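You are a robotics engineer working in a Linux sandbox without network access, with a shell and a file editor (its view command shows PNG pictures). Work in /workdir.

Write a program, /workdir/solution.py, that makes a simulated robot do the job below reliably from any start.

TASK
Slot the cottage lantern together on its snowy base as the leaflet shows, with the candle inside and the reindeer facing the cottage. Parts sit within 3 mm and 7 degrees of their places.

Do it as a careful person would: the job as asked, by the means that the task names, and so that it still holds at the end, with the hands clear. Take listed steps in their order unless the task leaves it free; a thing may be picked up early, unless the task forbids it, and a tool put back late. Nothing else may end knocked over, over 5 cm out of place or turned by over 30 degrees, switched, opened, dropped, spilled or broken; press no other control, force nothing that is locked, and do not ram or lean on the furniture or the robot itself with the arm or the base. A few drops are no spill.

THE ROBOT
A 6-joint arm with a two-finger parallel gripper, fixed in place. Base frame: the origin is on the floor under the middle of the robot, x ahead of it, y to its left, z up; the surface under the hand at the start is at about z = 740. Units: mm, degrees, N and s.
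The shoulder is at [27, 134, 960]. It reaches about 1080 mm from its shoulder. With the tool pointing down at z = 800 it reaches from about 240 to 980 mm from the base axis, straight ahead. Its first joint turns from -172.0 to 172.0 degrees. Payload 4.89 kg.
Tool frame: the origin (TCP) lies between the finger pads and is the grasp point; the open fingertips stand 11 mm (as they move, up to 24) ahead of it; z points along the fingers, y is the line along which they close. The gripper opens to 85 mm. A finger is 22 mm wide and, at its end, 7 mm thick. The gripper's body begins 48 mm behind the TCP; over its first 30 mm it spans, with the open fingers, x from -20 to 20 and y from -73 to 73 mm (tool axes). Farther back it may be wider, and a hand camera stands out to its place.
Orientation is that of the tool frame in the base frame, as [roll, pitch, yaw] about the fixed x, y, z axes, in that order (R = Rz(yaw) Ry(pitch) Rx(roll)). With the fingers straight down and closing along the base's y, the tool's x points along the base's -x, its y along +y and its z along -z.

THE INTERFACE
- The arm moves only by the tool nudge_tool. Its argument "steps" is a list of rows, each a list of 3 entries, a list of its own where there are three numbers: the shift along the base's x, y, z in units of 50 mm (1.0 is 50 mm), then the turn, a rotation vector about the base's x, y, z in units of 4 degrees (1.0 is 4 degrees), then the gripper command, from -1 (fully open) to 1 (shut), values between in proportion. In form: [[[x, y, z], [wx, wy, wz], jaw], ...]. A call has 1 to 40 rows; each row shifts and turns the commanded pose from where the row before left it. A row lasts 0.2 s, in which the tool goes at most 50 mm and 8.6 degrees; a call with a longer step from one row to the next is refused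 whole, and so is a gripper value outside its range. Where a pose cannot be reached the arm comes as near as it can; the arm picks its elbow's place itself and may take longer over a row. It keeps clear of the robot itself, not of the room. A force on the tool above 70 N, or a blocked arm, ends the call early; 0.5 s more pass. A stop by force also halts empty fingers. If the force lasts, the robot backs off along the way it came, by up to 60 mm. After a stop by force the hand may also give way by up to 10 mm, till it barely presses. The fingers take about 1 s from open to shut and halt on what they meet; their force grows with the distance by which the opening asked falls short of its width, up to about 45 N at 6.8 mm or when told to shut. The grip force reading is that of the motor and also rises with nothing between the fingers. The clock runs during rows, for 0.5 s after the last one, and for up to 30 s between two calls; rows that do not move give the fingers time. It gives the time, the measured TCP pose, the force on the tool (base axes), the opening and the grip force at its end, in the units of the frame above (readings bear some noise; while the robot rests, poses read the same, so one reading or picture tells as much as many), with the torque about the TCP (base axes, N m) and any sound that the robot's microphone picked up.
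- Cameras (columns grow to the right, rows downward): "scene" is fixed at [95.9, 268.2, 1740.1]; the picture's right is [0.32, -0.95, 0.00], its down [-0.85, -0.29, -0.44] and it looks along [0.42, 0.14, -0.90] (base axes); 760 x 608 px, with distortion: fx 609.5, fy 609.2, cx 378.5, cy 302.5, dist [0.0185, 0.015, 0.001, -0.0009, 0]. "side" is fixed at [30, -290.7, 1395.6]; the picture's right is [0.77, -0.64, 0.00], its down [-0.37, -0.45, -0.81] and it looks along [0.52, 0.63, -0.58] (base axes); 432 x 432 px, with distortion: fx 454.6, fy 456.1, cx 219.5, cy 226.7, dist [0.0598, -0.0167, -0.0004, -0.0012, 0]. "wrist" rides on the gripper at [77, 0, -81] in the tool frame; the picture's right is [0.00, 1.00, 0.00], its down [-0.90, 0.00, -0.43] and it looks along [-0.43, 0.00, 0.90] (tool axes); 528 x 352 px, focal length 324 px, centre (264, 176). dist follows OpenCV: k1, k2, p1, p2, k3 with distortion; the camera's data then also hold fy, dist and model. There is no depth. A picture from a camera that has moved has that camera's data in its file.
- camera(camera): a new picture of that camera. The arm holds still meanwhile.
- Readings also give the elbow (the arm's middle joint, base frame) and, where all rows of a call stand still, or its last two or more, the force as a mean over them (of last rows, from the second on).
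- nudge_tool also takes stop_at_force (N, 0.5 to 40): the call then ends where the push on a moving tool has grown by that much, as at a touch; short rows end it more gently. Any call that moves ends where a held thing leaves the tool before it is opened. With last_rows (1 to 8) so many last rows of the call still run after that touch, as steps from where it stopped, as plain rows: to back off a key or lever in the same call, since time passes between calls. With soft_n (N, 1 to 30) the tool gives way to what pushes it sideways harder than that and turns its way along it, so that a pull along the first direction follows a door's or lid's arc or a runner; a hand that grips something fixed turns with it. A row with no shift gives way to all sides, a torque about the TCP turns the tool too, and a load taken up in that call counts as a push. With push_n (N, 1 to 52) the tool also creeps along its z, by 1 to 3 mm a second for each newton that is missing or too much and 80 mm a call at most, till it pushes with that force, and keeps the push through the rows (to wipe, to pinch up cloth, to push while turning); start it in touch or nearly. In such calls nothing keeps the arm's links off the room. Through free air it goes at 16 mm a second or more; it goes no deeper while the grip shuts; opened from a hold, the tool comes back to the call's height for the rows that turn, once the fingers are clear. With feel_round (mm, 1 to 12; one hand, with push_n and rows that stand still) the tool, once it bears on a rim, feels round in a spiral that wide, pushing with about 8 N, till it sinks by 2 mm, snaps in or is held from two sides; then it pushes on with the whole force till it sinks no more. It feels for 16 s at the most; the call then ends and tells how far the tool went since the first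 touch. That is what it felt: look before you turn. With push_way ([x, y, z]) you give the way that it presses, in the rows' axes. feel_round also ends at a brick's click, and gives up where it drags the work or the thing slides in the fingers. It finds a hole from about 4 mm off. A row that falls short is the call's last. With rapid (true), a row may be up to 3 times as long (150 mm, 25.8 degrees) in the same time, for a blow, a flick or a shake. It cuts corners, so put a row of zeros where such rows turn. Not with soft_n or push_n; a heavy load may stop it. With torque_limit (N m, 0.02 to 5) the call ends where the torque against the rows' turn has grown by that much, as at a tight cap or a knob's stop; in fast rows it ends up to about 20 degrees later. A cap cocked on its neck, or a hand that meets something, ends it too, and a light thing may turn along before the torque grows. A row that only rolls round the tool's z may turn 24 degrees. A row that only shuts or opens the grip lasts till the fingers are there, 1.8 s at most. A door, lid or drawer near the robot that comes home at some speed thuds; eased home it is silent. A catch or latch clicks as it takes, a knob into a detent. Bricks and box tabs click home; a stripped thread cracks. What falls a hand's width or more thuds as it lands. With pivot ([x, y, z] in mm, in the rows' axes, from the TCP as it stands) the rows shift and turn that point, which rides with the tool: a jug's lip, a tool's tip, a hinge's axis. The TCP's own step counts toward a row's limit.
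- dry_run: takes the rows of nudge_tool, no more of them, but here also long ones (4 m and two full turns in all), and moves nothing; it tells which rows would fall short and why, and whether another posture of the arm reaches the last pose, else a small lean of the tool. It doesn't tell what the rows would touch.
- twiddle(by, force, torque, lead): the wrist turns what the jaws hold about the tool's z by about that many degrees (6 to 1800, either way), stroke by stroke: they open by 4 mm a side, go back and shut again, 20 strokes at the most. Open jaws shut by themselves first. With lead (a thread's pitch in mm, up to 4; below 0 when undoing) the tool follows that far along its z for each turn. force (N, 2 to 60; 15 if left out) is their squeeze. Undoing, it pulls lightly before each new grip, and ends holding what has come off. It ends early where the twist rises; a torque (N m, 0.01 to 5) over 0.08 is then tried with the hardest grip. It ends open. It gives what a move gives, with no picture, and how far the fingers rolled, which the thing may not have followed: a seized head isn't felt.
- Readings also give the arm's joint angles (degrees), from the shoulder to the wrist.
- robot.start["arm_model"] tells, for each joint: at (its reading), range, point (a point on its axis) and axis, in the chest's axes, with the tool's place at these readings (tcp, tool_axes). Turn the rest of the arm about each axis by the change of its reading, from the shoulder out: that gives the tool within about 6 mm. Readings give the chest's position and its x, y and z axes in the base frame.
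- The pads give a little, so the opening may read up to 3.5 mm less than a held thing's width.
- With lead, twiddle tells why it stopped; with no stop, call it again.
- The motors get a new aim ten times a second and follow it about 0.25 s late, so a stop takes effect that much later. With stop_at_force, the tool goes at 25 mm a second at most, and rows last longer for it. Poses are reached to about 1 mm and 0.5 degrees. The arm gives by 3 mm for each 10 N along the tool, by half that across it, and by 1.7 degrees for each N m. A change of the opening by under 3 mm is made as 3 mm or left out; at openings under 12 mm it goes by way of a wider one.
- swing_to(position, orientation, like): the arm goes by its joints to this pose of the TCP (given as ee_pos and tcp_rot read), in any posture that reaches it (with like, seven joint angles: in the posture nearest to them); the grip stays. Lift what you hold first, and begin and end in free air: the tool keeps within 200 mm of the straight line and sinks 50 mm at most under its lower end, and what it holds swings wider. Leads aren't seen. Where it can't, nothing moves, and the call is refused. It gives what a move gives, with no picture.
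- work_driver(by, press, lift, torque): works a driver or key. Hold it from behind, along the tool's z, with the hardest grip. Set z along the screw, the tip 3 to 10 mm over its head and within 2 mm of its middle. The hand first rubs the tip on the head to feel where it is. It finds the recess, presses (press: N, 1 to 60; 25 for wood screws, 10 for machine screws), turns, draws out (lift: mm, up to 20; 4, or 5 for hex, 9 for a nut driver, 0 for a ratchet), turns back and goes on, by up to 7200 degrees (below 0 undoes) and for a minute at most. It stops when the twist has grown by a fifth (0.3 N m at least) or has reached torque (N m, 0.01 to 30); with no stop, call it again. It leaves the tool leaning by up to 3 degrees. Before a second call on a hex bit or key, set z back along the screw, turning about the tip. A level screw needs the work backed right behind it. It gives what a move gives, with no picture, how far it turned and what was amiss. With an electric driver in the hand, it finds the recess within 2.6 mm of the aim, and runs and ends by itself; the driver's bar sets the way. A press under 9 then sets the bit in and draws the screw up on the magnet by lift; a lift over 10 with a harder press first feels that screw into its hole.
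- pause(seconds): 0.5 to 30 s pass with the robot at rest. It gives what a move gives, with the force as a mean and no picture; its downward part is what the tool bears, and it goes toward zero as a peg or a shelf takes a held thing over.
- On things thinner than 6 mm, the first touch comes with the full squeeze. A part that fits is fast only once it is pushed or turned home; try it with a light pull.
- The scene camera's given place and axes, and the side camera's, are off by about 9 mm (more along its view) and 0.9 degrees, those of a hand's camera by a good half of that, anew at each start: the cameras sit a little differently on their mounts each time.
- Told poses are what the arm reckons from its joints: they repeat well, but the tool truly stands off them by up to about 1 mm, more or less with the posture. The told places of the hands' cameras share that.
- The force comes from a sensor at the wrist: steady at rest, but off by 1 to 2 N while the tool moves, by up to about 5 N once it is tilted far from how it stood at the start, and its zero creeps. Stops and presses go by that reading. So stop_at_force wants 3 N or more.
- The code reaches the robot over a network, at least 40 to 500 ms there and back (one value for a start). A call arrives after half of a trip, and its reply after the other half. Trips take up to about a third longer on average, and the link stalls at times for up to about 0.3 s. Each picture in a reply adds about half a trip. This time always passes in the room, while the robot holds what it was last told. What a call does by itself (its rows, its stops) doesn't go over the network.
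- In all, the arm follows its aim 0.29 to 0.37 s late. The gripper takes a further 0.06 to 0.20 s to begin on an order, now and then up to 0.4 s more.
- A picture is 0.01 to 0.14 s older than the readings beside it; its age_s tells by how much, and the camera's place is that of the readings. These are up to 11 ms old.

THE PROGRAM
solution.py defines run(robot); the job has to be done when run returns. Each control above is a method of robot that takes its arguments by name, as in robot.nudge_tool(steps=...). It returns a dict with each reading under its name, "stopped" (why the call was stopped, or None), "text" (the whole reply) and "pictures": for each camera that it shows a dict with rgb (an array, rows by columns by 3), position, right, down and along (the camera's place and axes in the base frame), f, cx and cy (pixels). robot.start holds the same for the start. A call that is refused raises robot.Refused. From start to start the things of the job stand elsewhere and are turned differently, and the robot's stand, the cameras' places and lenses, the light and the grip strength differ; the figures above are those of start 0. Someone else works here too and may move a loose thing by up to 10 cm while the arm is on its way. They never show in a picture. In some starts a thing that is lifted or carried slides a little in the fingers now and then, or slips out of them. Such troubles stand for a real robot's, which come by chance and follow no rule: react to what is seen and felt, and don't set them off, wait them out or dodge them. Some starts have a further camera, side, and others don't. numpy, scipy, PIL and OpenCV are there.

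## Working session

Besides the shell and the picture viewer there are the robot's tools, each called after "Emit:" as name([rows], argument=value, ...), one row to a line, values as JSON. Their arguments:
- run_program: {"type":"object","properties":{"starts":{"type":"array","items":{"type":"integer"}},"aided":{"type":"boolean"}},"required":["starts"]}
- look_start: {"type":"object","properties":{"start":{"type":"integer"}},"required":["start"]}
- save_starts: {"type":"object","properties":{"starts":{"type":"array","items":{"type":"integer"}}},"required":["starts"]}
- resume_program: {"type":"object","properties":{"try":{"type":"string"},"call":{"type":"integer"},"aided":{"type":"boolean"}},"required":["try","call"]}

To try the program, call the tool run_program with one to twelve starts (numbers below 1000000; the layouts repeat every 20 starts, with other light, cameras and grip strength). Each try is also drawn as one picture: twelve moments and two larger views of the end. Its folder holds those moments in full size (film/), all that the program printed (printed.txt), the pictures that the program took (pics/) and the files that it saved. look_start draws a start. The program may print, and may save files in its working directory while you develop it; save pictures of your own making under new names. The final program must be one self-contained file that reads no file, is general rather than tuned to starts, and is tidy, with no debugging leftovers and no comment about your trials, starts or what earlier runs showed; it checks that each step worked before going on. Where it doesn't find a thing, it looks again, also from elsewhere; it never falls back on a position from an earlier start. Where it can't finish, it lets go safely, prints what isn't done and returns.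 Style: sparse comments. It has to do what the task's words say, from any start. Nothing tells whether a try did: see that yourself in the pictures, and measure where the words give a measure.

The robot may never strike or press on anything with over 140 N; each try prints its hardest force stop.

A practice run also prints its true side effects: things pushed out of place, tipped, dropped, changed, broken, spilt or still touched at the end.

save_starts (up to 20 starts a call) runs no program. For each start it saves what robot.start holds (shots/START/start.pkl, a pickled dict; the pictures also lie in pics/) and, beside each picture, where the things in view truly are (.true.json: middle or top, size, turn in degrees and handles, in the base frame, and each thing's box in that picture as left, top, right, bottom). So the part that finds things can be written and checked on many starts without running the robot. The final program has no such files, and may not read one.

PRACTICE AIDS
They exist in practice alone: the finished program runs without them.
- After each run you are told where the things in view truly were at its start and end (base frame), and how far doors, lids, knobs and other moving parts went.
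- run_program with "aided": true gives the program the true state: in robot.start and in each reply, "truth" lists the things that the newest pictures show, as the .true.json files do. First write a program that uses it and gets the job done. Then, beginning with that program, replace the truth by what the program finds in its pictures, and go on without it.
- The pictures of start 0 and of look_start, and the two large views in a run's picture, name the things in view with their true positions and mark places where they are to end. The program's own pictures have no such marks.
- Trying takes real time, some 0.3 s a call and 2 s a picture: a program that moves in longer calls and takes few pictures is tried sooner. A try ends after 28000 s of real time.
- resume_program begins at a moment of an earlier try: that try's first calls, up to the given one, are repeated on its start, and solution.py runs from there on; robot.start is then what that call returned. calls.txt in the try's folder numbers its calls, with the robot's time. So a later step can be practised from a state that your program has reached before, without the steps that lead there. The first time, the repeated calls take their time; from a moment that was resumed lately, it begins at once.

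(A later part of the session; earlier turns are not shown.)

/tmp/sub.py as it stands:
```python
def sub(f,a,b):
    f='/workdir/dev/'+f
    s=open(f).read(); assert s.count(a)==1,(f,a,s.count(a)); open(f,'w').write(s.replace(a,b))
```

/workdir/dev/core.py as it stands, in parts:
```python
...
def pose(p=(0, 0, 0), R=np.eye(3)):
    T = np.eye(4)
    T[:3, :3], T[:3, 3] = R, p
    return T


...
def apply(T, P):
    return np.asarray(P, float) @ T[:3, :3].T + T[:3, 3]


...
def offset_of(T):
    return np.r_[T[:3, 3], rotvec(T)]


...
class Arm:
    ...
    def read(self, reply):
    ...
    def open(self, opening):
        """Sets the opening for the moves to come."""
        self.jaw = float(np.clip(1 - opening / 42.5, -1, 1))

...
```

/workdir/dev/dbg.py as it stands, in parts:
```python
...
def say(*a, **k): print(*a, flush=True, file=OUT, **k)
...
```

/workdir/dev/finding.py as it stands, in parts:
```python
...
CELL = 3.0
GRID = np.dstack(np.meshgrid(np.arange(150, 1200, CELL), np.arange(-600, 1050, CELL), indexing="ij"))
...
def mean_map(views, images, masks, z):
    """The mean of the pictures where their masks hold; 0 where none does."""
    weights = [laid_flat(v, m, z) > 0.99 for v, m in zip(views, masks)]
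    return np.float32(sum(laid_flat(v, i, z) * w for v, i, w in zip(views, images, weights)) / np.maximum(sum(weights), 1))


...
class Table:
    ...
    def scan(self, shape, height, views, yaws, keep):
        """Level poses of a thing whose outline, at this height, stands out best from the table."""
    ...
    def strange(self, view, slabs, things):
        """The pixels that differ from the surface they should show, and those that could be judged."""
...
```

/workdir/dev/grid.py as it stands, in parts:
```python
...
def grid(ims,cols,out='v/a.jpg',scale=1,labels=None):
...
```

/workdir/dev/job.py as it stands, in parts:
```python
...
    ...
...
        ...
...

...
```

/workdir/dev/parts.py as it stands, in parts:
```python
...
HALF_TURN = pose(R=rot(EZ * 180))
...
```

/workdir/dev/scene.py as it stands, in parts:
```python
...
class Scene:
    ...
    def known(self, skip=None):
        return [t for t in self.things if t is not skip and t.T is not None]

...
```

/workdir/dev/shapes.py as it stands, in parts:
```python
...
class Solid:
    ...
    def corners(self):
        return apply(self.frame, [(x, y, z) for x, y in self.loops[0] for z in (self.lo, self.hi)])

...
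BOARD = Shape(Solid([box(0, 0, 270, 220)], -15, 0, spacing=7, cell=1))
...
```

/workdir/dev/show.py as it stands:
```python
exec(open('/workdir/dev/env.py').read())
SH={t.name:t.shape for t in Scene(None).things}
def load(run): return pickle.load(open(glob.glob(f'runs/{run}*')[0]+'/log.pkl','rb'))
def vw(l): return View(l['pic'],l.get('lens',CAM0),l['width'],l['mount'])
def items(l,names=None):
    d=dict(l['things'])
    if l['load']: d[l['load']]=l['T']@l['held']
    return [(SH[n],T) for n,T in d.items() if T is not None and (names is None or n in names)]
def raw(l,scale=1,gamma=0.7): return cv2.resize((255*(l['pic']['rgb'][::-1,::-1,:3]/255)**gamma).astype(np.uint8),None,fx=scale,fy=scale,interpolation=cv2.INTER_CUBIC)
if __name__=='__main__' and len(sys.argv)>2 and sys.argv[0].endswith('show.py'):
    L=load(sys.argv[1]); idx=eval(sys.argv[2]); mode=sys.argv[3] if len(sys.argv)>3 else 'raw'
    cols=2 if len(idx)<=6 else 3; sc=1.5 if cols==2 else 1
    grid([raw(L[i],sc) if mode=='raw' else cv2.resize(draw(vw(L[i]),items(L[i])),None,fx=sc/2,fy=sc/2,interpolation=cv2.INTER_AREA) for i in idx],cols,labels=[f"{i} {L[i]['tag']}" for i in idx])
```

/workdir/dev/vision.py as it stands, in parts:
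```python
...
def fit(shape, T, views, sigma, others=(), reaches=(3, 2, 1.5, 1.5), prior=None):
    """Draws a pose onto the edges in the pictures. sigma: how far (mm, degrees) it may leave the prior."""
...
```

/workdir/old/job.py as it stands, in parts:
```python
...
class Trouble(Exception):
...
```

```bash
    def tallest(self, skip):
        tops = [apply(p.T, p.shape.points)[:, 2].max() for p in self.known(skip) if p is not self.leaflet]
        return max(tops + [self.table + 105])

    def shift_base(self, T):
        for part in self.parts:
            if part.placed:
                part.T = T @ inv(self.base.T) @ part.T
        self.base.T = T

    def at_home(self, part):
        place = self.base.T @ part.place
        return (np.linalg.norm((part.T - place)[:3, 3]) < 2.5
                and part.shape.distance(place, apply(part.T, part.shape.points)).max() < 6)

    def room(self, shape, T, skip=None):
        """The gap between a shape and everything else, up to 30 mm."""
        P = apply(T, shape.points)
        gap = min(30.0, P[:, 2].min() - self.table)
        for thing in self.known(skip):
            near = P[np.linalg.norm(P - thing.centre, axis=1) < thing.shape.radius + 30]
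            if len(near):
                own = thing.shape.distance(thing.T, near).min()
                if own < 25:
                    own = min(own, shape.distance(T, apply(thing.T, thing.shape.points)).min())
                gap = min(gap, own - (15 if thing is self.leaflet else 0))
        return gap

    def gap(self, part, T):
        """How far a part at this pose would float, or be sunk into something."""
        P = apply(T, part.shape.points)
        inside = max((t.shape.distance(t.T, P) < 1).mean() for t in self.known(part) if isinstance(t, Part) or t is self.leaflet)
        return -30.0 if inside > 0.4 else self.room(part.shape, T, part)

    def shows(self, part, eye):
        """How much of a part's edges can be told apart from this place."""
        P = apply(part.T, part.shape.shown(apply(inv(part.T), eye))[:, :3])
        rays = unit(P[unhidden(eye, P, self.around(part.centre, part))] - eye)
        return len(np.unique(np.round(rays * 80), axis=0))

    def strain(self, T, grip, part):
        """How awkward it is for the arm and the hand to come down on a part at this pose, or to leave it."""
        tool, gap = T @ grip.G, np.inf
        for extra, h in ((OPEN, 0), (0, 0), (OPEN, 12), (OPEN, 30), (OPEN, 55)):
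            gap = min(gap, self.room(hand_shape(grip.width + extra), shifted(tool, h * grip.way(tool)), part))
            if gap < (-0.5 if grip.pinch else 0.5):
                return np.inf
        ease = min(self.kin.ease(shifted(tool, h * EZ)) for h in (0, 70))
        return np.inf if ease < 0 else 0.6 * max(0, 4.5 - gap) ** 2 + 0.3 * max(0, 12 - ease)

    def easiest(self, poses, grip, part, bound=WORST):
        best = None
        for T in poses:
            cost = lean_cost(T @ grip.G)
            if cost < bound:
                cost += self.strain(T, grip, part)
                if cost < bound:
                    best, bound = T, cost - 0.1
        return best, bound + 0.1

    def plan(self, part, choice, places):
        """The best way, with one of the grips, from the part's pose to one of the places: (pose, grip, place)."""
        starts, best, bound = part.alike(), None, WORST
        least = [[min(lean_cost(T @ g.G) for T in poses) for poses in (starts, places)] for g in choice]
        for grip, (a, b) in sorted(zip(choice, least), key=lambda o: o[0].cost + sum(o[1])):
            if grip.cost + a + b < bound and part.shape.distance(inv(grip.G), hand_shape(grip.width + 2).points).min() > 0.3:
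                start, a = self.easiest(starts, grip, part, bound - grip.cost - b)
                if start is not None:
                    place, b = self.easiest(places, grip, part, bound - grip.cost - a)
                    if place is not None:
                        best, bound = (start, grip, place), grip.cost + a + b - 0.2
        return best

    def free_spots(self, part):
        """Roomy places on the fronts of the boards, or on the table between the things."""
        things = self.known(part)
        hull = cv2.convexHull(np.float32(np.vstack([apply(t.T, t.shape.points) for t in things])[:, :2]))
        spots = [apply(board.T, (x, -60, 0)) for board in self.boards for x in (-70, 0, 70)]
        spots += [np.r_[p, self.table] for p in GRID[::12, ::12].reshape(-1, 2) if cv2.pointPolygonTest(hull, tuple(p), False) > 0]

        def merit(p):
            near = [t for t in things if t not in self.boards or p[2] < self.table + 5]
            room = min(t.shape.distance(t.T, [p + 8 * EZ, p + 40 * EZ]).min() for t in near)
            return min(room, 100) - 0.1 * abs(np.hypot(*p[:2]) - 620) - 0.04 * np.linalg.norm(p - part.centre)

        best = []
        for p in sorted(spots, key=merit, reverse=True):
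            if len(best) < 5 and all(np.linalg.norm(p - q) > 60 for q in best):
                best.append(p)
        return best

    def rests(self, part):
        """For each attitude that the part can rest in, its poses just over the free spots."""
        spots = self.free_spots(part)
        for attitudes in part.attitudes():
            poses = []
            for p, R in itertools.product(spots, attitudes):
                P = part.shape.points @ R.T
                foot = np.r_[(R @ part.shape.middle)[:2], P[:, 2].min() - 1]
                poses += [pose(p, rot(EZ * yaw)) @ pose(-foot, R) for yaw in range(0, 360, 30)]
            yield [T for T in poses if self.room(part.shape, shifted(T, 8 * EZ), part) > 8]
E
sed -i 's/^import functools/import functools\nimport itertools/' dev/core.py
cat > dev/job.py <<'E'


# ---------------------------------------------------------------- looking

LEVEL = (20, 20, 5, 0.1, 0.1, 5)


def looking(at, distance, azimuth, elevation):
    h, el = heading(azimuth), np.radians(elevation)
    z, x = np.cos(el) * h - np.sin(el) * EZ, np.cross(EZ, h)
    return pose(at - distance * z, np.array([x, np.cross(z, x), z]).T)


def bearing(p):
    return np.degrees(np.arctan2(p[1], p[0]))


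class Scout:
    """Takes the hand round the table and keeps the scene up to date. held: the load's pose in the tool frame."""

    def __init__(self, robot):
        self.robot, self.arm = robot, Arm(robot)
        self.scene = Scene(self.arm.kin)
        self.mount = np.eye(4)
        self.lens = inv(self.arm.T) @ place_of(robot.start["pictures"]["wrist"])
        self.pictures, self.surveys, self.calibrated = 1, 0, False
        self.top = self.load = self.held = None

    def look(self):
        reply = self.robot.camera(camera="wrist")
        picture = reply["pictures"]["wrist"]
        self.pictures += 1
        self.lens = self.lens @ twist(offset_of(inv(self.arm.T @ self.lens) @ place_of(picture)) / self.pictures)
        view = View(picture, self.lens, self.arm.width, self.mount)
        record(self, reply, view)  #D
        return view

    def raised(self, tool, extra=0):
        """The pose lifted till the hand and its load pass over all the parts, and drawn into reach."""
        P = hand_shape(40).points
        if self.load:
            P = np.vstack([P, apply(self.held, self.load.shape.points)])
        tool = shifted(tool, EZ * max(0, self.scene.tallest(self.load) + 22 + extra - apply(tool, P)[:, 2].min()))
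        while np.hypot(*tool[:2, 3]) > 600 and self.arm.kin.ease(tool) < -4:
            tool = shifted(tool, -15 * heading(bearing(tool[:3, 3])))
        return tool

    def go(self, goal):
        """Up, across and down."""
        bodies = [hand_shape(round(max(self.arm.width, 42.5 * (1 - self.arm.jaw))))]
        bodies += [self.load.shape.moved(self.held)] if self.load else []
        for extra in (0, 25, 70, 160):
            legs = [self.raised(T, extra) for T in (self.arm.aim, goal)]
            if all(self.scene.room(b, T, self.load) > 12 for T in self.arm.path(legs[0], legs[1:], 40, 20) for b in bodies):
                break
        if not self.arm.reach(*legs, goal):
            raise Trouble("the arm didn't get through")

    def watch(self, at, distance, wishes):
        """A picture from the first of these (azimuth, elevation) that is free, or None."""
        for azimuth, elevation in wishes:
            tool = looking(at, distance, azimuth, elevation) @ inv(self.lens)
            if self.arm.kin.ease(tool) > 0 and self.scene.room(hand_shape(85), tool) > 20:
                self.arm.open(85)
                self.go(tool)
                return self.look()

    def watch_round(self, at, distance, sides):
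        """Pictures from these sides (turn from the arm's own, elevation), or from near them."""
        out = bearing(at)
        views = [self.watch(at, distance, [(out + k * turn, el - d) for k in (1, 0.5) for d in (0, 12, 22)]) for turn, el in sides]
        return [view for view in views if view]

    def watch_part(self, part, earlier):
        """A picture from where most of the part shows, away from the earlier ones."""
        def merit(wish):
            cam = looking(part.centre, 230, *wish)
            fresh = all(cam[:3, 2] @ view.cam[:3, 2] < 0.9 for view in earlier)
            return self.scene.shows(part, cam[:3, 3]) * (fresh + 0.1) * (1 - abs(wrap(wish[0] - out)) / 500)

        out = bearing(part.centre)
        wishes = itertools.product(out + np.arange(-180, 180, 20), (45, 65))
        return self.watch(part.centre, 230, sorted(wishes, key=merit, reverse=True))

    def survey(self):
        """Pictures of the whole table, each time from other places."""
        turn = (0, 10, -10)[self.surveys % 3]
        self.surveys += 1
        views = [self.watch(radius * heading(a + turn) + self.scene.table * EZ, 470, [(a + turn, el - d) for d in (0, 8, 16)])
                 for radius, el, azimuths in ((470, 80, (-12, 20, 52)), (760, 66, (52, 30, 8, -14))) for a in azimuths]
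        return [view for view in views if view]

    def find_base(self, views):
        scene, base = self.scene, self.scene.base

        def built(T):
            return [(p.shape, T @ inv(base.T) @ p.T) for p in scene.parts if p.placed]

        poses = [T @ S for T in self.top.scan(BASE, 16, views, range(0, 180, 3), 12) for S in (np.eye(4), HALF_TURN)]
        rough = [fit(BASE, T, views, LEVEL, built(T), (8, 5, 4)) for T in poses + ([] if base.T is None else [base.T])]
        for guess in sorted(rough, key=lambda m: -m.worth)[:4]:
            say("base guess", offset_of(guess.T), round(guess.worth, 1))  #D
            close = self.watch_round(guess.T[:3, 3], 280, [(0, 65)])
            for S in (np.eye(4), HALF_TURN) if close else ():
                match = locate(BASE, guess.T @ S, close, (14, 14, 8, 0, 0, 4), LEVEL, built(guess.T @ S))
                say("  close", round(match.share, 2), match.count)  #D
                if match.share > 0.78 and match.count > 80:
                    return scene.shift_base(match.T)
        raise Trouble("the base wasn't found")

    def calibrate(self):
        base = self.scene.base
        views = self.watch_round(base.T[:3, 3], 230, ((0, 52), (-90, 64), (-45, 90), (45, 90), (90, 64)))
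        pairs = [(locate(BASE, base.T, [view], (10, 10, 10, 0, 0, 3), [20] * 6), view) for view in views]
        say("cal", [round(m.share, 2) for m, _ in pairs])  #D
        if len(pairs) < 3 or min(match.share for match, _ in pairs) < 0.7:
            raise Trouble("the base didn't show well from all sides")
        base.T = calibrate(*zip(*pairs), self.mount)
        self.scene.table = self.top.z = base.T[2, 3] - 16
        self.calibrated = True
        say("mount", offset_of(self.mount), "base", offset_of(base.T))  #D

    def find_boards(self, views):
        """Tells the boards apart, and which way round they lie, by the plates in their racks."""
        scene = self.scene
        racked = [p for p in scene.parts if p.rack and not p.placed]

        def worth(board, T):
            plates = [fit(p.shape, T @ pose(p.rack[1]), views, (1, 1, 0.2, 0.3, 0.3, 0.5), [(BOARD, T)])
                      for p in racked if p.rack[0] is board]
            say("  rack", board.name, offset_of(T)[[0, 1, 5]], [round(m.share, 2) for m in plates])  #D
            return sum(max(m.worth, 0) for m in plates)

        found = []
        for T in self.top.scan(BOARD, 15, views, range(0, 180, 2), 12):
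            if all(np.linalg.norm((T - S)[:3, 3]) > 170 for S in found + [scene.base.T]):
                found.append(fit(BOARD, T, views, (20, 20, 0.2, 0.1, 0.1, 5), (), (8, 5, 3, 2)).T)
        if len(found) < 2:
            raise Trouble("the boards weren't found")
        orders = [[max(((worth(board, S), S) for S in (T, T @ HALF_TURN)), key=lambda o: o[0])
                   for board, T in zip(scene.boards, order)] for order in itertools.permutations(found[:2])]
        for board, (_, T) in zip(scene.boards, max(orders, key=lambda order: order[0][0] + order[1][0])):
            board.T = T
        for part in racked:
            part.T = part.rack[0].T @ pose(part.rack[1])

    def take_stock(self):
        """Surveys the table and finds whatever isn't known or has moved."""
        scene, views = self.scene, self.survey()

        def gone(thing):
            return thing.T is None or fit(thing.shape, thing.T, views, [1] * 6, scene.around(thing.centre, thing)).share < 0.5

        self.top = Table(views, scene.table)
        if gone(scene.leaflet):
            poses = self.top.scan(LEAFLET, 0, views, range(-180, 0, 2), 8)
            scene.leaflet.T = max((fit(LEAFLET, T, views, LEVEL, (), (8, 5, 4)) for T in poses), key=lambda m: m.worth).T
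        self.find_base(views)
        if not self.calibrated:
            self.calibrate()
        if any(gone(board) for board in scene.boards):
            self.find_boards(views)
        for part in scene.parts:
            if not part.rack and not part.placed and gone(part):
                part.T = None
        for site in self.spots(views):
            missing = [p for p in scene.parts if p.T is None]
            if missing and all(np.linalg.norm(p.centre - site) > 30 for p in scene.known() if p in scene.parts):
                self.identify(missing, site)

    def spots(self, views):
        scene = self.scene
        return self.top.spots(views, scene.boards + [scene.base], [(t.shape, t.T) for t in scene.known()])

    def identify(self, parts, site, heights=()):
        """Looks at a site from three sides and notes which of the parts lie there, or so high over it."""
        scene, views = self.scene, self.watch_round(site, 290, ((-55, 62), (0, 80), (55, 62)))
        spots = [p for p in self.spots(views) if np.linalg.norm(p - site) < 130][:3] if views else []
        for spot in sorted(spots, key=lambda p: np.linalg.norm(p - site)) + [site + h * EZ for h in heights]:
            matches = [(find_at(p.shape, spot, views, scene.around(spot), functools.partial(scene.gap, p)), p)
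                       for p in parts if p.T is None]
            match, part = max(matches, key=lambda o: o[0].worth, default=(Match(None), None))
            say("  spot", spot, *["%s %.2f/%d" % (p.name, m.share, m.count) for m, p in matches])  #D
            if match.share > 0.68 and match.worth > 3:
                part.T = match.T
                say("  found", part.name, offset_of(part.T), round(tilt_of(part.T)), err(part))  #D

    def search(self, part):
        """Looks for a part round the place where it was last, then all over the table."""
        if part.T is not None:
            site, part.T = np.r_[part.centre[:2], self.scene.table + 8], None
            self.identify([part], site, (0, 45, 85))
        if part.T is None:
            self.take_stock()
        if part.T is None:
            raise Trouble("it wasn't found")

    def track_base(self, view, span):
        scene, base = self.scene, self.scene.base
        match = locate(BASE, base.T, [view], (span, span, 0, 0, 0, span / 2), (5, 5, 0.3, 0.05, 0.05, 3), scene.around(base.centre, base))
        say("  base", round(match.share, 2), match.count, offset_of(inv(base.T) @ match.T))  #D
        if match.share > 0.6 and match.count > 30:
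            scene.shift_base(match.T)
        return match.share > 0.6 or match.count <= 30

    def sight(self, part):
        """Close pictures in which the part's pose is refined; None if it isn't there."""
        scene, views = self.scene, []
        spans = (8, 8, 4, 10, 10, 0) if part.is_roof else (8, 8, 8, 0, 0, 0) if part.shape is CANDLE else (8, 8, 4, 0, 0, 4)
        for _ in range(2):
            view = self.watch_part(part, views)
            if not view:
                break
            views.append(view)
            if np.linalg.norm(part.centre - scene.base.centre) < 130:
                self.track_base(view, 3)
            match = locate(part.shape, part.T, views, spans, part.slack(), scene.around(part.centre, part))
            say("  sight", round(match.share, 2), match.count, offset_of(inv(part.T) @ match.T))  #D
            if match.share > 0.6 and match.count > 30:
                part.T = match.T
                return views


# ---------------------------------------------------------------- building

ASIDES = [(0, 0.8), (0, -0.8), (1.5, 0), (-1.5, 0), (0, 1.6), (0, -1.6), (1.5, 0.8), (-1.5, -0.8), (3, 0), (-3, 0)]


class Builder(Scout):
    grip = origin = None

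    def aim_at(self, T):
        return T @ inv(self.held)

    def pick(self, part, start, grip, views):
        arm, scene = self.arm, self.scene
        part.T, tool = start, start @ grip.G
        way, others = grip.way(tool), scene.around(part.centre, part)
        clear = (apply(start, part.shape.points) @ way).max() + 8 - (apply(tool, hand_shape(grip.width).points) @ way).min()
        arm.open(grip.width + OPEN)
        self.go(shifted(tool, clear * way))
        near = self.look()
        say("  alone", round(fit(part.shape, start, [near], part.slack(), others).share, 2))  #D
        if fit(part.shape, start, [near], part.slack(), others).share < 0.4:
            raise Trouble("it isn't where it was")
        part.T = fit(part.shape, start, views + [near], part.slack(), others).T
        say("  near", offset_of(inv(start) @ part.T), "tilt", round(tilt_of(tool)), "grip", grip.width, grip.pinch, offset_of(grip.G)[:3])  #D
        tool = shifted(part.T @ grip.G, -0.8 * grip.pinch * EZ)
        down = arm.move(shifted(tool, (clear - 5) * way), tool, step=5, rest=1, stop_at_force=8)
        if not down or abs(arm.grip(0) - grip.width + 0.7) > 2.8:
            say("  missed", down, arm.width, offset_of(inv(tool) @ arm.T))  #D
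            arm.grip(grip.width + OPEN)
            arm.move(shifted(tool, clear * way), step=10)
            raise Trouble("the fingers didn't get hold of it")
        say("  grip", arm.width, "force", arm.force, "err", offset_of(inv(tool) @ arm.T))  #D
        self.held = twist(offset_of(inv(arm.T) @ part.T @ grip.G) * [1, 0, 1, 0, 1, 0]) @ inv(grip.G)
        self.load, self.grip, self.origin, arm.least = part, grip, part.T, arm.width - 2.5
        out = shifted(arm.aim, 16 * lift_of(tool))
        if not arm.move(out, shifted(out, 50 * EZ), step=8):
            raise Trouble("it is stuck")

    def release(self):
        arm, self.load = self.arm, None
        arm.least = None
        arm.move(shifted(arm.aim, EZ * max(0, (arm.T - arm.aim)[2, 3] - 0.5)))
        arm.grip(self.grip.width + OPEN)
        arm.move(shifted(arm.aim, 50 * self.grip.way(arm.aim)), step=10)

    def track_load(self, view):
        """Follows the load as it slides or turns between the pads. Held by its faces, a plate shows too little."""
        part = self.load
        part.T = view.tool @ self.held
        if self.grip.width > 10:
            shape, others = part.shape.moved(self.held), self.scene.around(part.centre, part)
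            sigma = (6, 0.4, 6, 0.5, 8, 0.5)
            near = fit(shape, view.tool, [view], sigma, others)
            far = locate(shape, view.tool, [view], (4, 0, 4, 0, 60, 0) if self.grip.pinch else (14, 0, 14, 0, 8, 0), sigma, others)
            match = far if far.share > near.share + 0.1 else near
            say("  load", round(near.share, 2), round(far.share, 2), match.count, offset_of(inv(view.tool) @ match.T))  #D
            if match.share > 0.55:
                part.T = match.T @ self.held
                self.held = inv(view.tool) @ part.T

    def check_on(self, span):
        """A picture that renews the poses of the load and of the base."""
        view = self.look()
        self.track_load(view)
        if not self.track_base(view, span):
            raise Trouble("the base isn't where it was")
        return view

    def put(self, part, place):
        scene = self.scene
        high = pose((-15, 0, 70)) if part.is_roof else pose((0, 0, part.depth + 35))
        self.go(self.raised(self.aim_at(scene.base.T @ place @ high)))
        view = self.check_on(6)
        if not (self.seat_roof(part, place, view) if part.is_roof else self.seat(part, place)):
            raise Trouble("it didn't go in")
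        part.T = scene.base.T @ place
        self.release()

    def seat(self, part, place):
        """Lowers the part by touch. The highest stop tells how far it has slid in the fingers."""
        arm, scene = self.arm, self.scene

        def tool(height, aside=(0, 0)):
            return self.aim_at(scene.base.T @ place @ pose((*aside, height)))

        def height():
            return (inv(scene.base.T @ place) @ arm.T @ self.held)[2, 3]

        arm.reach(tool(part.depth + 35), step=20)
        if not arm.move(tool(part.depth + 10), step=3, stop_at_force=5):
            arm.move(shifted(arm.aim, (part.depth + 4) * EZ), step=5)
        self.check_on(2)
        highest, short = part.depth, part.depth < 20
        for aside in [(0, 0)] + [(0, 4), (0, 0)] * short + ASIDES:
            arm.reach(tool(height(), aside), step=10)
            e0 = offset_of(inv(scene.base.T @ place) @ arm.T @ self.held)  #D
            if short or arm.move(tool(8, aside), step=2.5, stop_at_force=8):
                arm.move(tool(-4, aside), step=1.2, stop_at_force=12)
            say("  seat", aside, e0, "->", offset_of(inv(scene.base.T @ place) @ arm.T @ self.held), "F", arm.force, bool(arm.stopped))  #D
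            highest = max(highest, height())
            if height() < part.snag + highest - part.depth:
                return True
            arm.move(shifted(arm.aim, (part.depth + 6) * EZ), step=6)
        return False

    def seat_roof(self, part, place, view):
        """The slots leave half a millimetre along the ridge, so the roof is steered by the gables' tabs."""
        arm, scene = self.arm, self.scene
        gables = [p for p in scene.parts if p.shape in (DOOR_GABLE, WINDOW_GABLE)]
        for bias in (0, 0.4, -0.4, 0, 0.8, -0.8):
            seat, shifts = scene.base.T @ place, []
            for gable in gables:
                gable.T = fit(gable.shape, gable.T, [view], (0.4, 0.4, 0.2, 1.5, 0.2, 1), scene.around(gable.centre, gable)).T
                tab = max(apply(gable.T, [(23.6, 0, 82.9), (-23.6, 0, 82.9)]), key=lambda p: p @ seat[:3, 0])
                shifts.append(apply(inv(seat), tab) - [-16, 0, 3])
            say("  tabs", np.round(shifts, 2).tolist())  #D
            seat = seat @ pose(np.mean(shifts, axis=0) * [1, 1, 0])
            hover = shifted(seat @ pose((-1.3, bias, 7)), 5 * EZ)
            arm.reach(self.aim_at(seat @ pose((-3, 0, 25))), self.aim_at(hover), step=15)
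            self.line_up(part, gables, seat, hover)
            entered = shifted(arm.aim, -7 * EZ)
            arm.move(entered, shifted(entered, -9 * seat[:3, 2]), step=0.8, stop_at_force=12)
            say("  seat", bias, offset_of(inv(seat) @ arm.T @ self.held), "F", arm.force, bool(arm.stopped))  #D
            if (inv(seat) @ arm.T @ self.held)[2, 3] < part.snag:
                return True
            arm.move(shifted(arm.aim, 8 * EZ), step=2)
            arm.reach(self.aim_at(seat @ pose((-5, 0, 50))), step=15)
            view = self.check_on(2)
        return False

    def line_up(self, roof, gables, seat, hover):
        """Brings the roof's slots over the tabs; the last tenths come from rolling the hand, which is finer."""
        arm, slots, roll = self.arm, np.array([-16, 0, -4]), 0
        pair = Shape(*(s.moved(inv(seat) @ g.T) for g in gables for s in g.shape.solids))
        others = [(p.shape, p.T) for p in self.scene.parts if p.placed and p not in gables]
        for _ in range(7):
            view = self.look()
            self.track_load(view)
            seen = fit(pair, seat, [view], (0.3, 1, 0.3, 0.05, 0.05, 0.05), others + [(roof.shape, roof.T)])
            miss = apply(inv(seen.T) @ roof.T, slots) - apply(inv(seat) @ hover, slots)
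            say("  miss", round(seen.share, 2), seen.count, np.round(miss, 2).tolist(), roll)  #D
            near = abs(miss[0]) < 1 and abs(miss[2]) < 2
            if near and abs(miss[1]) < 0.22:
                return
            lever = inv(self.held)[2, 3] + 4
            turn, shift = -np.degrees(miss[1] / lever), np.zeros(3)
            if not near or abs(roll + turn) > 1.3:
                turn, shift = -roll, -seat[:3, :3] @ (miss - [0, np.radians(roll) * lever, 0])
            roll += turn
            arm.move(pose(arm.aim[:3, 3] + shift, rot(seat[:3, 0] * turn) @ arm.aim[:3, :3]), rest=1)

    def set_down(self):
        """Stands the load on a free spot, as upright as the grip allows, or else where it came from."""
        arm, scene, part = self.arm, self.scene, self.load
        arm.move(self.raised(arm.aim))
        self.track_load(self.look())
        grip = Grip(inv(self.held), self.grip.width, pinch=self.grip.pinch)
        options = (scene.easiest(poses, grip, part)[0] for poses in scene.rests(part))
        rest = next((T for T in options if T is not None), self.origin)
        say("  rest", offset_of(rest), "tool tilt", round(tilt_of(rest @ grip.G)))  #D
        self.go(self.aim_at(shifted(rest, 35 * EZ)))
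        self.track_load(self.look())
        arm.reach(self.aim_at(shifted(rest, 30 * EZ)))
        if arm.move(self.aim_at(shifted(rest, 5 * EZ)), step=2, stop_at_force=4):
            arm.move(self.aim_at(shifted(rest, -6 * EZ)), step=0.7, stop_at_force=4)
        say("  down", offset_of(inv(rest) @ arm.T @ self.held), arm.force, bool(arm.stopped))  #D
        part.T = shifted(rest, -EZ)
        self.release()

    def advance(self, part, views):
        """Puts the part in its place or, if no grip allows that, where it can be gripped better."""
        scene = self.scene
        plan = scene.plan(part, part.holds, [scene.base.T @ part.place @ S for S in part.turns])
        if plan:
            start, grip, place = plan
            place = inv(scene.base.T) @ place
            self.pick(part, start, grip, views)
            return self.put(part, place)
        for poses in scene.rests(part):
            plan = poses and scene.plan(part, part.spares, poses)
            if plan:
                self.pick(part, *plan[:2], views)
                return self.set_down()
        raise Trouble("no grip reaches it")

    def recover(self, part):
        """After a step that failed: frees the hand and renews what may have changed."""
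        arm = self.arm
        if self.load and arm.least:
            self.set_down()
            self.take_stock()
        elif self.load:
            part.T, self.load = arm.T @ self.held, None
            arm.move(self.raised(arm.aim))
            self.search(part)

    def install(self, part):
        trouble, troubles = None, 0
        part.placed = False
        for _ in range(14):
            try:
                if self.load:
                    self.recover(part)
                elif trouble and troubles % 3 == 0:
                    self.take_stock()
                trouble = None
                views = part.T is not None and self.sight(part)
                if not views:
                    self.search(part)
                elif self.scene.at_home(part):
                    part.placed = True
                    return
                else:
                    self.advance(part, views)
            except Trouble as error:
                trouble, troubles = error, troubles + 1
                print("%s: %s" % (part.name, trouble))
                say("TROUBLE", part.name, trouble)  #D
        raise Trouble("the %s isn't in its place" % part.name)

    def disturbed(self):
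        """The parts that plainly aren't in their places any more."""
        scene, found = self.scene, []
        views = self.watch_round(scene.base.T[:3, 3] + 35 * EZ, 260, ((-80, 50), (0, 45), (80, 50)))
        for part in scene.parts if views and self.track_base(views[-1], 3) else ():
            match = fit(part.shape, part.T, views, part.slack(), scene.around(part.centre, part))
            say("  final", part.name, round(match.share, 2), match.count, offset_of(inv(scene.base.T @ part.place) @ match.T)[:3])  #D
            if match.count > 100 and match.share < 0.4:
                found.append(part)
        return found

    def build(self):
        self.arm.move(shifted(self.arm.aim, EZ * max(0, 1070 - self.arm.aim[2, 3])))
        for tries_left in (2, 1, 0):
            try:
                self.take_stock()
                break
            except Trouble:
                if not tries_left:
                    raise
        for part in self.scene.parts:
            say("\n" + part.name)  #D
            self.install(part)
        for part in self.disturbed():
            self.install(part)

    def retire(self):
        """Puts down what is still held and takes the hand clear."""
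        try:
            if self.load and self.arm.least:
                self.set_down()
        except Trouble:
            self.arm.least = None
            self.arm.grip(85)
        self.load = None
        self.arm.move(self.raised(self.arm.aim, 60))


def run(robot):
    builder = Builder(robot)
    try:
        builder.build()
    except (Trouble, robot.Refused) as trouble:
        print("Stopped: %s. Not in place: %s." % (trouble, ", ".join(p.name for p in builder.scene.parts if not p.placed)))
    finally:  #D
        finish(builder)  #D
    builder.retire()
E
cat > dev/dbg.py <<'E'
import pickle, time, sys
np.set_printoptions(precision=1, suppress=True, linewidth=200)
LOG = []
CAM0 = pose([77,0,-81.3],np.array([[0,1,0],[-0.9022,0,-0.4314],[-0.4314,0,0.9022]]).T)
OUT = open('log.txt', 'w') if __name__ != '__main__' else None
def say(*a, **k): print(*a, flush=True, file=OUT, **k)
def record(job, reply, view):
    pic = dict(reply['pictures']['wrist']); f = sys._getframe(2); names = []
    while f and len(names) < 6: names.append(f.f_code.co_name); f = f.f_back
    tag = [n for n in names if not n.startswith(('watch', '<'))][0]
    LOG.append(dict(tag=tag, pic=pic, T=view.tool.copy(), lens=job.lens.copy(), armT=job.arm.T.copy(), width=job.arm.width, truth=reply.get('truth'), mount=job.mount.copy(), table=job.scene.table,
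                    things={t.name: None if t.T is None else t.T.copy() for t in job.scene.things}, placed=[p.name for p in job.scene.parts if p.placed], held=job.held if job.load else None,
                    load=job.load.name if job.load else None, G=job.grip.G if job.load else None, clock=job.arm.reply['clock']))
    say('#%d %.0fs' % (len(LOG) - 1, reply.get('clock') or job.arm.reply['clock']), end=' ')
def err(part):
    n = part.name; key = n.split()[-1] if 'roof' not in n and 'gable' not in n and 'fir' not in n else n
    tr = sorted([t for t in LOG[-1]['truth'] or [] if key in t['name']], key=lambda t: np.linalg.norm(t['centre'] - part.centre))
    return ('err', part.centre - tr[0]['centre'], tr[0]['tilt']) if tr else ''
def finish(job):
    pickle.dump(LOG, open('log.pkl', 'wb'))
    print('placed', sum(p.placed for p in job.scene.parts), 'clock', round(job.arm.reply['clock']))
E
cat > dev/build.sh <<'E'
cd /workdir/dev
cat core.py shapes.py vision.py finding.py parts.py scene.py job.py > ../solution.py
if [ "$1" = final ]; then grep -v '#D$' ../solution.py > /tmp/s.py; mv /tmp/s.py ../solution.py; else cat dbg.py $1 >> ../solution.py; fi
python3 -m py_compile ../solution.py && wc -l ../solution.py
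E
sed -i "s/\['core','shapes','vision','parts','scene','finding','job','dbg','truthful'\]/['core','shapes','vision','finding','parts','scene','job','dbg']/" dev/env.py
python3 - <<'E'
exec(open('/tmp/sub.py').read())
sub('finding.py','return [(s, np.r_[p, self.z + 8]) for s, p in','return [np.r_[p, self.z + 8] for s, p in')
E
bash dev/build.sh
cat > dev/f4.py <<'E'
exec(open('/workdir/dev/show.py').read())
start=pickle.load(open('shots/0/start.pkl','rb'))
class R: pass
R.start=start
for d in sorted(glob.glob('runs/008*'))[int(sys.argv[1])::2]:
    L=pickle.load(open(d+'/log.pkl','rb')); tr=pickle.load(open(d+'/truth.pkl','rb')); t0=time.time()
    j=Builder(R); mk=lambda tag:[View(l['pic'],CAM0,l['width'],j.mount) for l in L if l['tag']==tag]
    j.survey=lambda:mk('survey')
    j.watch_round=lambda at,dist,sides: mk('base')[:len(sides)]
    sites=[]; j.identify=lambda parts,site:sites.append(site)
    _say=say; out=[]; say=lambda *a,**k: out.append(' '.join(map(str,a)))
    try: j.take_stock()
    except Trouble as e: print('TROUBLE',e,out)
    say=_say
    print(d[9:],round(time.time()-t0),[o for o in out if 'close' in o])
    for t in j.scene.known():
        key={'base':'snowy base','leaflet':'cottage lantern leaflet'}.get(t.name,t.name)
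        if (key,0) in tr and t not in j.scene.parts[3:]: print('  ',t.name,(t.centre-tr[key,0]['centre'])[:2],round(wrap(yaw_of(t.T)-tr[key,0]['yaw']),1),end=';')
    print(); print('  ',*[o.split(']',1)[1].replace('np.float64','').replace('(','').replace(')','') for o in out if 'rack' in o])
    loose={n:np.array(tr[n,0]['centre']) for n in ('chimney roof','dormer roof','battery candle')}
    print('  ',[min((int(np.linalg.norm((c-s)[:2])),n[:3]) for n,c in loose.items()) for s in sites],flush=True)
E
export OMP_NUM_THREADS=1 OPENBLAS_NUM_THREADS=1; (python3 dev/f4.py 0 > /tmp/o0 2>&1 & python3 dev/f4.py 1 > /tmp/o1 2>&1; wait); cat /tmp/o0 /tmp/o1
```

```text
1552 ../solution.py
start21 8 ['  close 0.99 400']
   base [-0.6 -0.4] -0.0;   leaflet [-23.8  -1.7] 0.3;   wall board [-0.7 -0.1] 0.0;   garden board [-0.8 -0.8] 0.0;   door gable [-0.6 -0.2] 0.0;   window gable [-0.7 -0.2] 0.0;
    [0.3, 0.29, 0.18, 0.33]  [0.35, 0.25, 0.26, 0.32]  [0.2, 0.22, 0.34, 0.15, 0.34]  [0.37, 0.25, 0.28, 0.3, 0.17]  [0.24, 0.31, 0.3, 0.3]  [0.89, 0.92, 0.84, 0.82]  [0.25, 0.28, 0.39, 0.85, 0.89]  [0.85, 0.77, 0.84, 0.87, 0.83]
   [(4, 'dor'), (12, 'bat'), (439, 'bat'), (8, 'chi'), (325, 'chi'), (195, 'bat'), (268, 'chi'), (228, 'bat')]
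start23 8 ['  close 1.0 400']
   base [0.2 0.1] 0.2;   leaflet [-18.3   1.3] 0.1;   wall board [-0.5  0.4] 0.0;   garden board [ 0.2 -0.4] -0.2;   door gable [-0.5  0.4] 0.0;   window gable [-0.5  0.4] 0.0;
    [0.38, 0.31, 0.34, 0.25]  [0.24, 0.25, 0.32, 0.3]  [0.29, 0.22, 0.3, 0.22, 0.22]  [0.5, 0.34, 0.36, 0.24, 0.22]  [0.36, 0.29, 0.22, 0.32]  [0.93, 0.93, 0.88, 0.88]  [0.31, 0.32, 0.38, 0.88, 0.93]  [0.84, 0.76, 0.85, 0.93, 0.88]
   [(12, 'dor'), (6, 'chi'), (5, 'bat'), (255, 'chi'), (135, 'dor'), (523, 'bat'), (296, 'bat'), (219, 'bat')]
start27 8 ['  close 0.95 386']
   base [ 0.  -0.3] 0.1;   leaflet [-29.8  -0.4] 0.5;   wall board [-0.9 -0.3] 0.0;   garden board [ 0.9 -1.1] -0.4;   door gable [-0.6 -0.4] 0.0;   window gable [-0.8  0.4] 0.0;
    [0.33, 0.25, 0.25, 0.27]  [0.3, 0.15, 0.26, 0.27]  [0.18, 0.23, 0.25, 0.29, 0.2]  [0.36, 0.23, 0.24, 0.19, 0.3]  [0.22, 0.3, 0.29, 0.25]  [0.88, 0.88, 0.84, 0.84]  [0.29, 0.28, 0.33, 0.91, 0.95]  [0.85, 0.75, 0.83, 0.94, 0.91]
   [(2, 'chi'), (15, 'dor'), (8, 'bat'), (322, 'chi'), (231, 'bat'), (427, 'bat'), (292, 'bat'), (223, 'chi')]
start30 8 ['  close 0.99 390']
   base [ 0.2 -0.7] 0.0;   leaflet [-30.   5.] -0.4;   wall board [-0.6 -0.3] -0.0;   garden board [-0.1 -0.8] 0.0;   door gable [-0.6 -0.4] -0.0;   window gable [-0.6 -0.4] -0.0;
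    [0.32, 0.33, 0.31, 0.41]  [0.38, 0.32, 0.34, 0.34]  [0.25, 0.27, 0.35, 0.24, 0.27]  [0.35, 0.36, 0.29, 0.25, 0.24]  [0.32, 0.27, 0.37, 0.33]  [0.94, 0.9, 0.86, 0.88]  [0.4, 0.38, 0.38, 0.91, 0.92]  [0.85, 0.84, 0.85, 0.94, 0.91]
   [(14, 'dor'), (280, 'bat'), (371, 'bat'), (289, 'chi'), (13, 'chi'), (407, 'bat'), (241, 'chi'), (13, 'bat')]
start22 8 ['  close 1.0 388']
   base [-0.3 -0. ] -0.3;   leaflet [-30.1  -2.1] -0.8;   wall board [-0.1  0.8] -0.4;   garden board [0.6 0.7] 0.0;   door gable [-0.6  0.9] -0.4;   window gable [-0.5  0.7] -0.4;
    [0.34, 0.28, 0.3, 0.32]  [0.27, 0.26, 0.24, 0.34]  [0.24, 0.2, 0.38, 0.2, 0.19]  [0.3, 0.23, 0.25, 0.19, 0.15]  [0.36, 0.28, 0.31, 0.35]  [0.92, 0.91, 0.87, 0.83]  [0.32, 0.3, 0.41, 0.91, 0.94]  [0.86, 0.74, 0.83, 0.92, 0.9]
   [(14, 'dor'), (2, 'chi'), (366, 'chi'), (446, 'bat'), (450, 'bat'), (9, 'bat'), (240, 'bat'), (261, 'chi')]
start24 8 ['  close 1.0 400']
   base [-1.6 -0.2] -0.1;   leaflet [-27.6  -5.3] 0.2;   wall board [-1.7  0.4] -0.2;   garden board [254.5 171. ] -179.9;   door gable [-1.7  0.2] -0.2;   window gable [-1.4 -0. ] -0.2;
    [0.26, 0.27, 0.36, 0.29]  [0.88, 0.87, 0.86, 0.82]  [0.24, 0.33, 0.25, 0.35, 0.4]  [0.3, 0.3, 0.2, 0.42, 0.33]  [0.29, 0.29, 0.41, 0.39]  [0.18, 0.23, 0.16, 0.24]  [0.28, 0.23, 0.34, 0.16, 0.32]  [0.35, 0.33, 0.36, 0.33, 0.18]
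   [(241, 'bat'), (167, 'bat'), (12, 'dor'), (18, 'chi'), (3, 'bat'), (516, 'bat'), (189, 'chi'), (138, 'dor')]
start29 8 ['  close 1.0 400']
   base [0.2 0.9] 0.4;   leaflet [-21.    9.4] 0.2;   wall board [0.6 0.7] -0.5;   garden board [-0.   0.4] 0.5;   door gable [0.3 0.8] -0.5;   window gable [0.9 0.8] -0.5;
    [0.32, 0.32, 0.28, 0.32]  [0.23, 0.2, 0.24, 0.27]  [0.21, 0.25, 0.27, 0.13, 0.23]  [0.28, 0.18, 0.24, 0.23, 0.13]  [0.24, 0.29, 0.29, 0.33]  [0.83, 0.84, 0.79, 0.78]  [0.29, 0.21, 0.42, 0.82, 0.86]  [0.79, 0.72, 0.76, 0.85, 0.82]
   [(3, 'chi'), (400, 'bat'), (19, 'dor'), (295, 'bat'), (274, 'bat'), (245, 'bat'), (9, 'bat'), (218, 'chi')]
start32 8 ['  close 1.0 400']
   base [ 1.1 -0.1] 0.0;   leaflet [-25.6   3. ] 0.1;   wall board [1.2 0.6] -0.0;   garden board [0.8 0.4] 0.4;   door gable [1.1 0.4] -0.0;   window gable [1.2 0.4] -0.0;
    [0.44, 0.39, 0.33, 0.37]  [0.36, 0.31, 0.4, 0.31]  [0.35, 0.3, 0.26, 0.31, 0.27]  [0.4, 0.37, 0.37, 0.26, 0.27]  [0.45, 0.35, 0.25, 0.34]  [0.89, 0.88, 0.83, 0.86]  [0.38, 0.42, 0.44, 0.93, 0.94]  [0.76, 0.75, 0.81, 0.92, 0.9]
   [(5, 'dor'), (12, 'chi'), (404, 'bat'), (6, 'bat'), (222, 'chi'), (175, 'chi'), (309, 'bat'), (197, 'bat')]
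```

```bash
cd /workdir; python3 - <<'E'
exec(open('/tmp/sub.py').read())
s=open('dev/job.py').read()
i=s.index('    def find_boards'); k=s.index('    def take_stock')
s=s[:i]+'''    def find_board(self, board, views):
        """The plates in its racks tell which board it is and which way round it lies."""
        racked = [p for p in self.scene.parts if p.rack and p.rack[0] is board and not p.placed]

        def shares(T):
            return [fit(p.shape, T @ pose(p.rack[1]), views, (1, 1, 0.2, 0.3, 0.3, 0.5), [(BOARD, T)]).share for p in racked]

        for guess in self.top.scan(BOARD, 15, views, range(0, 180, 2), 16) if racked else ():
            T = fit(BOARD, guess, views, (20, 20, 0.2, 0.1, 0.1, 5), (), (8, 5, 3, 2)).T
            for S in (T, T @ HALF_TURN):
                say("  rack", board.name, offset_of(S)[[0, 1, 5]], [round(s, 2) for s in shares(S)])  #D
                if np.median(shares(S)) > 0.6:
                    board.T = S
                    for part in racked:
                        part.T = S @ pose(part.rack[1])
                    return
        if board.T is None:
            raise Trouble("the %s wasn't found" % board.name)

'''+s[k:]
open('dev/job.py','w').write(s)
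sub('job.py','''        if any(gone(board) for board in scene.boards):
            self.find_boards(views)
''','''        for board in filter(gone, scene.boards):
            self.find_board(board, views)
''')
s=open('dev/f4.py').read()
s=s.replace("for d in sorted","ims=[]\nfor d in sorted")+'''    vs=mk('survey'); sc=j.scene
    f=mean_map(vs,*zip(*(j.top.strange(v,sc.boards+[sc.base],[(t.shape,t.T) for t in sc.known()]) for v in vs)),j.top.z+18)
    im=cv2.cvtColor(np.uint8(255*f),cv2.COLOR_GRAY2RGB)
    cell=lambda P:np.int32((np.array(P)[:,:2]-GRID[0,0])/CELL)[:,::-1].copy()
    cv2.polylines(im,[cell(j.top.outline)],True,(255,0,0))
    for t in sc.boards+[sc.base,sc.leaflet]: cv2.polylines(im,[cell(apply(t.T,t.shape.solids[0].corners()[1::2]))],True,(0,160,255))
    for k,p in enumerate(cell(sites)): cv2.putText(im,str(k),tuple(map(int,p)),0,.5,(0,255,0))
    ims.append(im[::-1,::-1])
grid(ims,2,out='v/f4_%s.jpg'%sys.argv[1])
'''
s=s.replace("    print(); print('  ',*[o","    print(); 0 and print('  ',*[o")
open('dev/f4.py','w').write(s)
E
export OMP_NUM_THREADS=1 OPENBLAS_NUM_THREADS=1; (python3 dev/f4.py 0 > /tmp/o0 2>&1 & python3 dev/f4.py 1 > /tmp/o1 2>&1; wait); grep -A2 start24 /tmp/o1; tail -3 /tmp/o1
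```

```text
start24 10 ['  close 1.0 400']
   base [-1.6 -0.2] -0.1;   leaflet [-27.6  -5.3] 0.2;   wall board [-1.7  0.4] -0.2;   garden board [-1.6 -0.5] -0.1;   door gable [-1.7  0.2] -0.2;   window gable [-1.4 -0. ] -0.2;
   [(454, 'bat'), (12, 'dor'), (18, 'chi'), (1, 'bat'), (189, 'chi'), (138, 'dor'), (242, 'bat'), (296, 'bat')]
start32 10 ['  close 1.0 400']
   base [ 1.1 -0.1] 0.0;   leaflet [-25.6   3. ] 0.1;   wall board [1.2 0.6] -0.0;   garden board [0.8 0.4] 0.4;   door gable [1.1 0.4] -0.0;   window gable [1.2 0.4] -0.0;
   [(5, 'dor'), (12, 'chi'), (404, 'bat'), (6, 'bat'), (222, 'chi'), (175, 'chi'), (309, 'bat'), (197, 'bat')]
```

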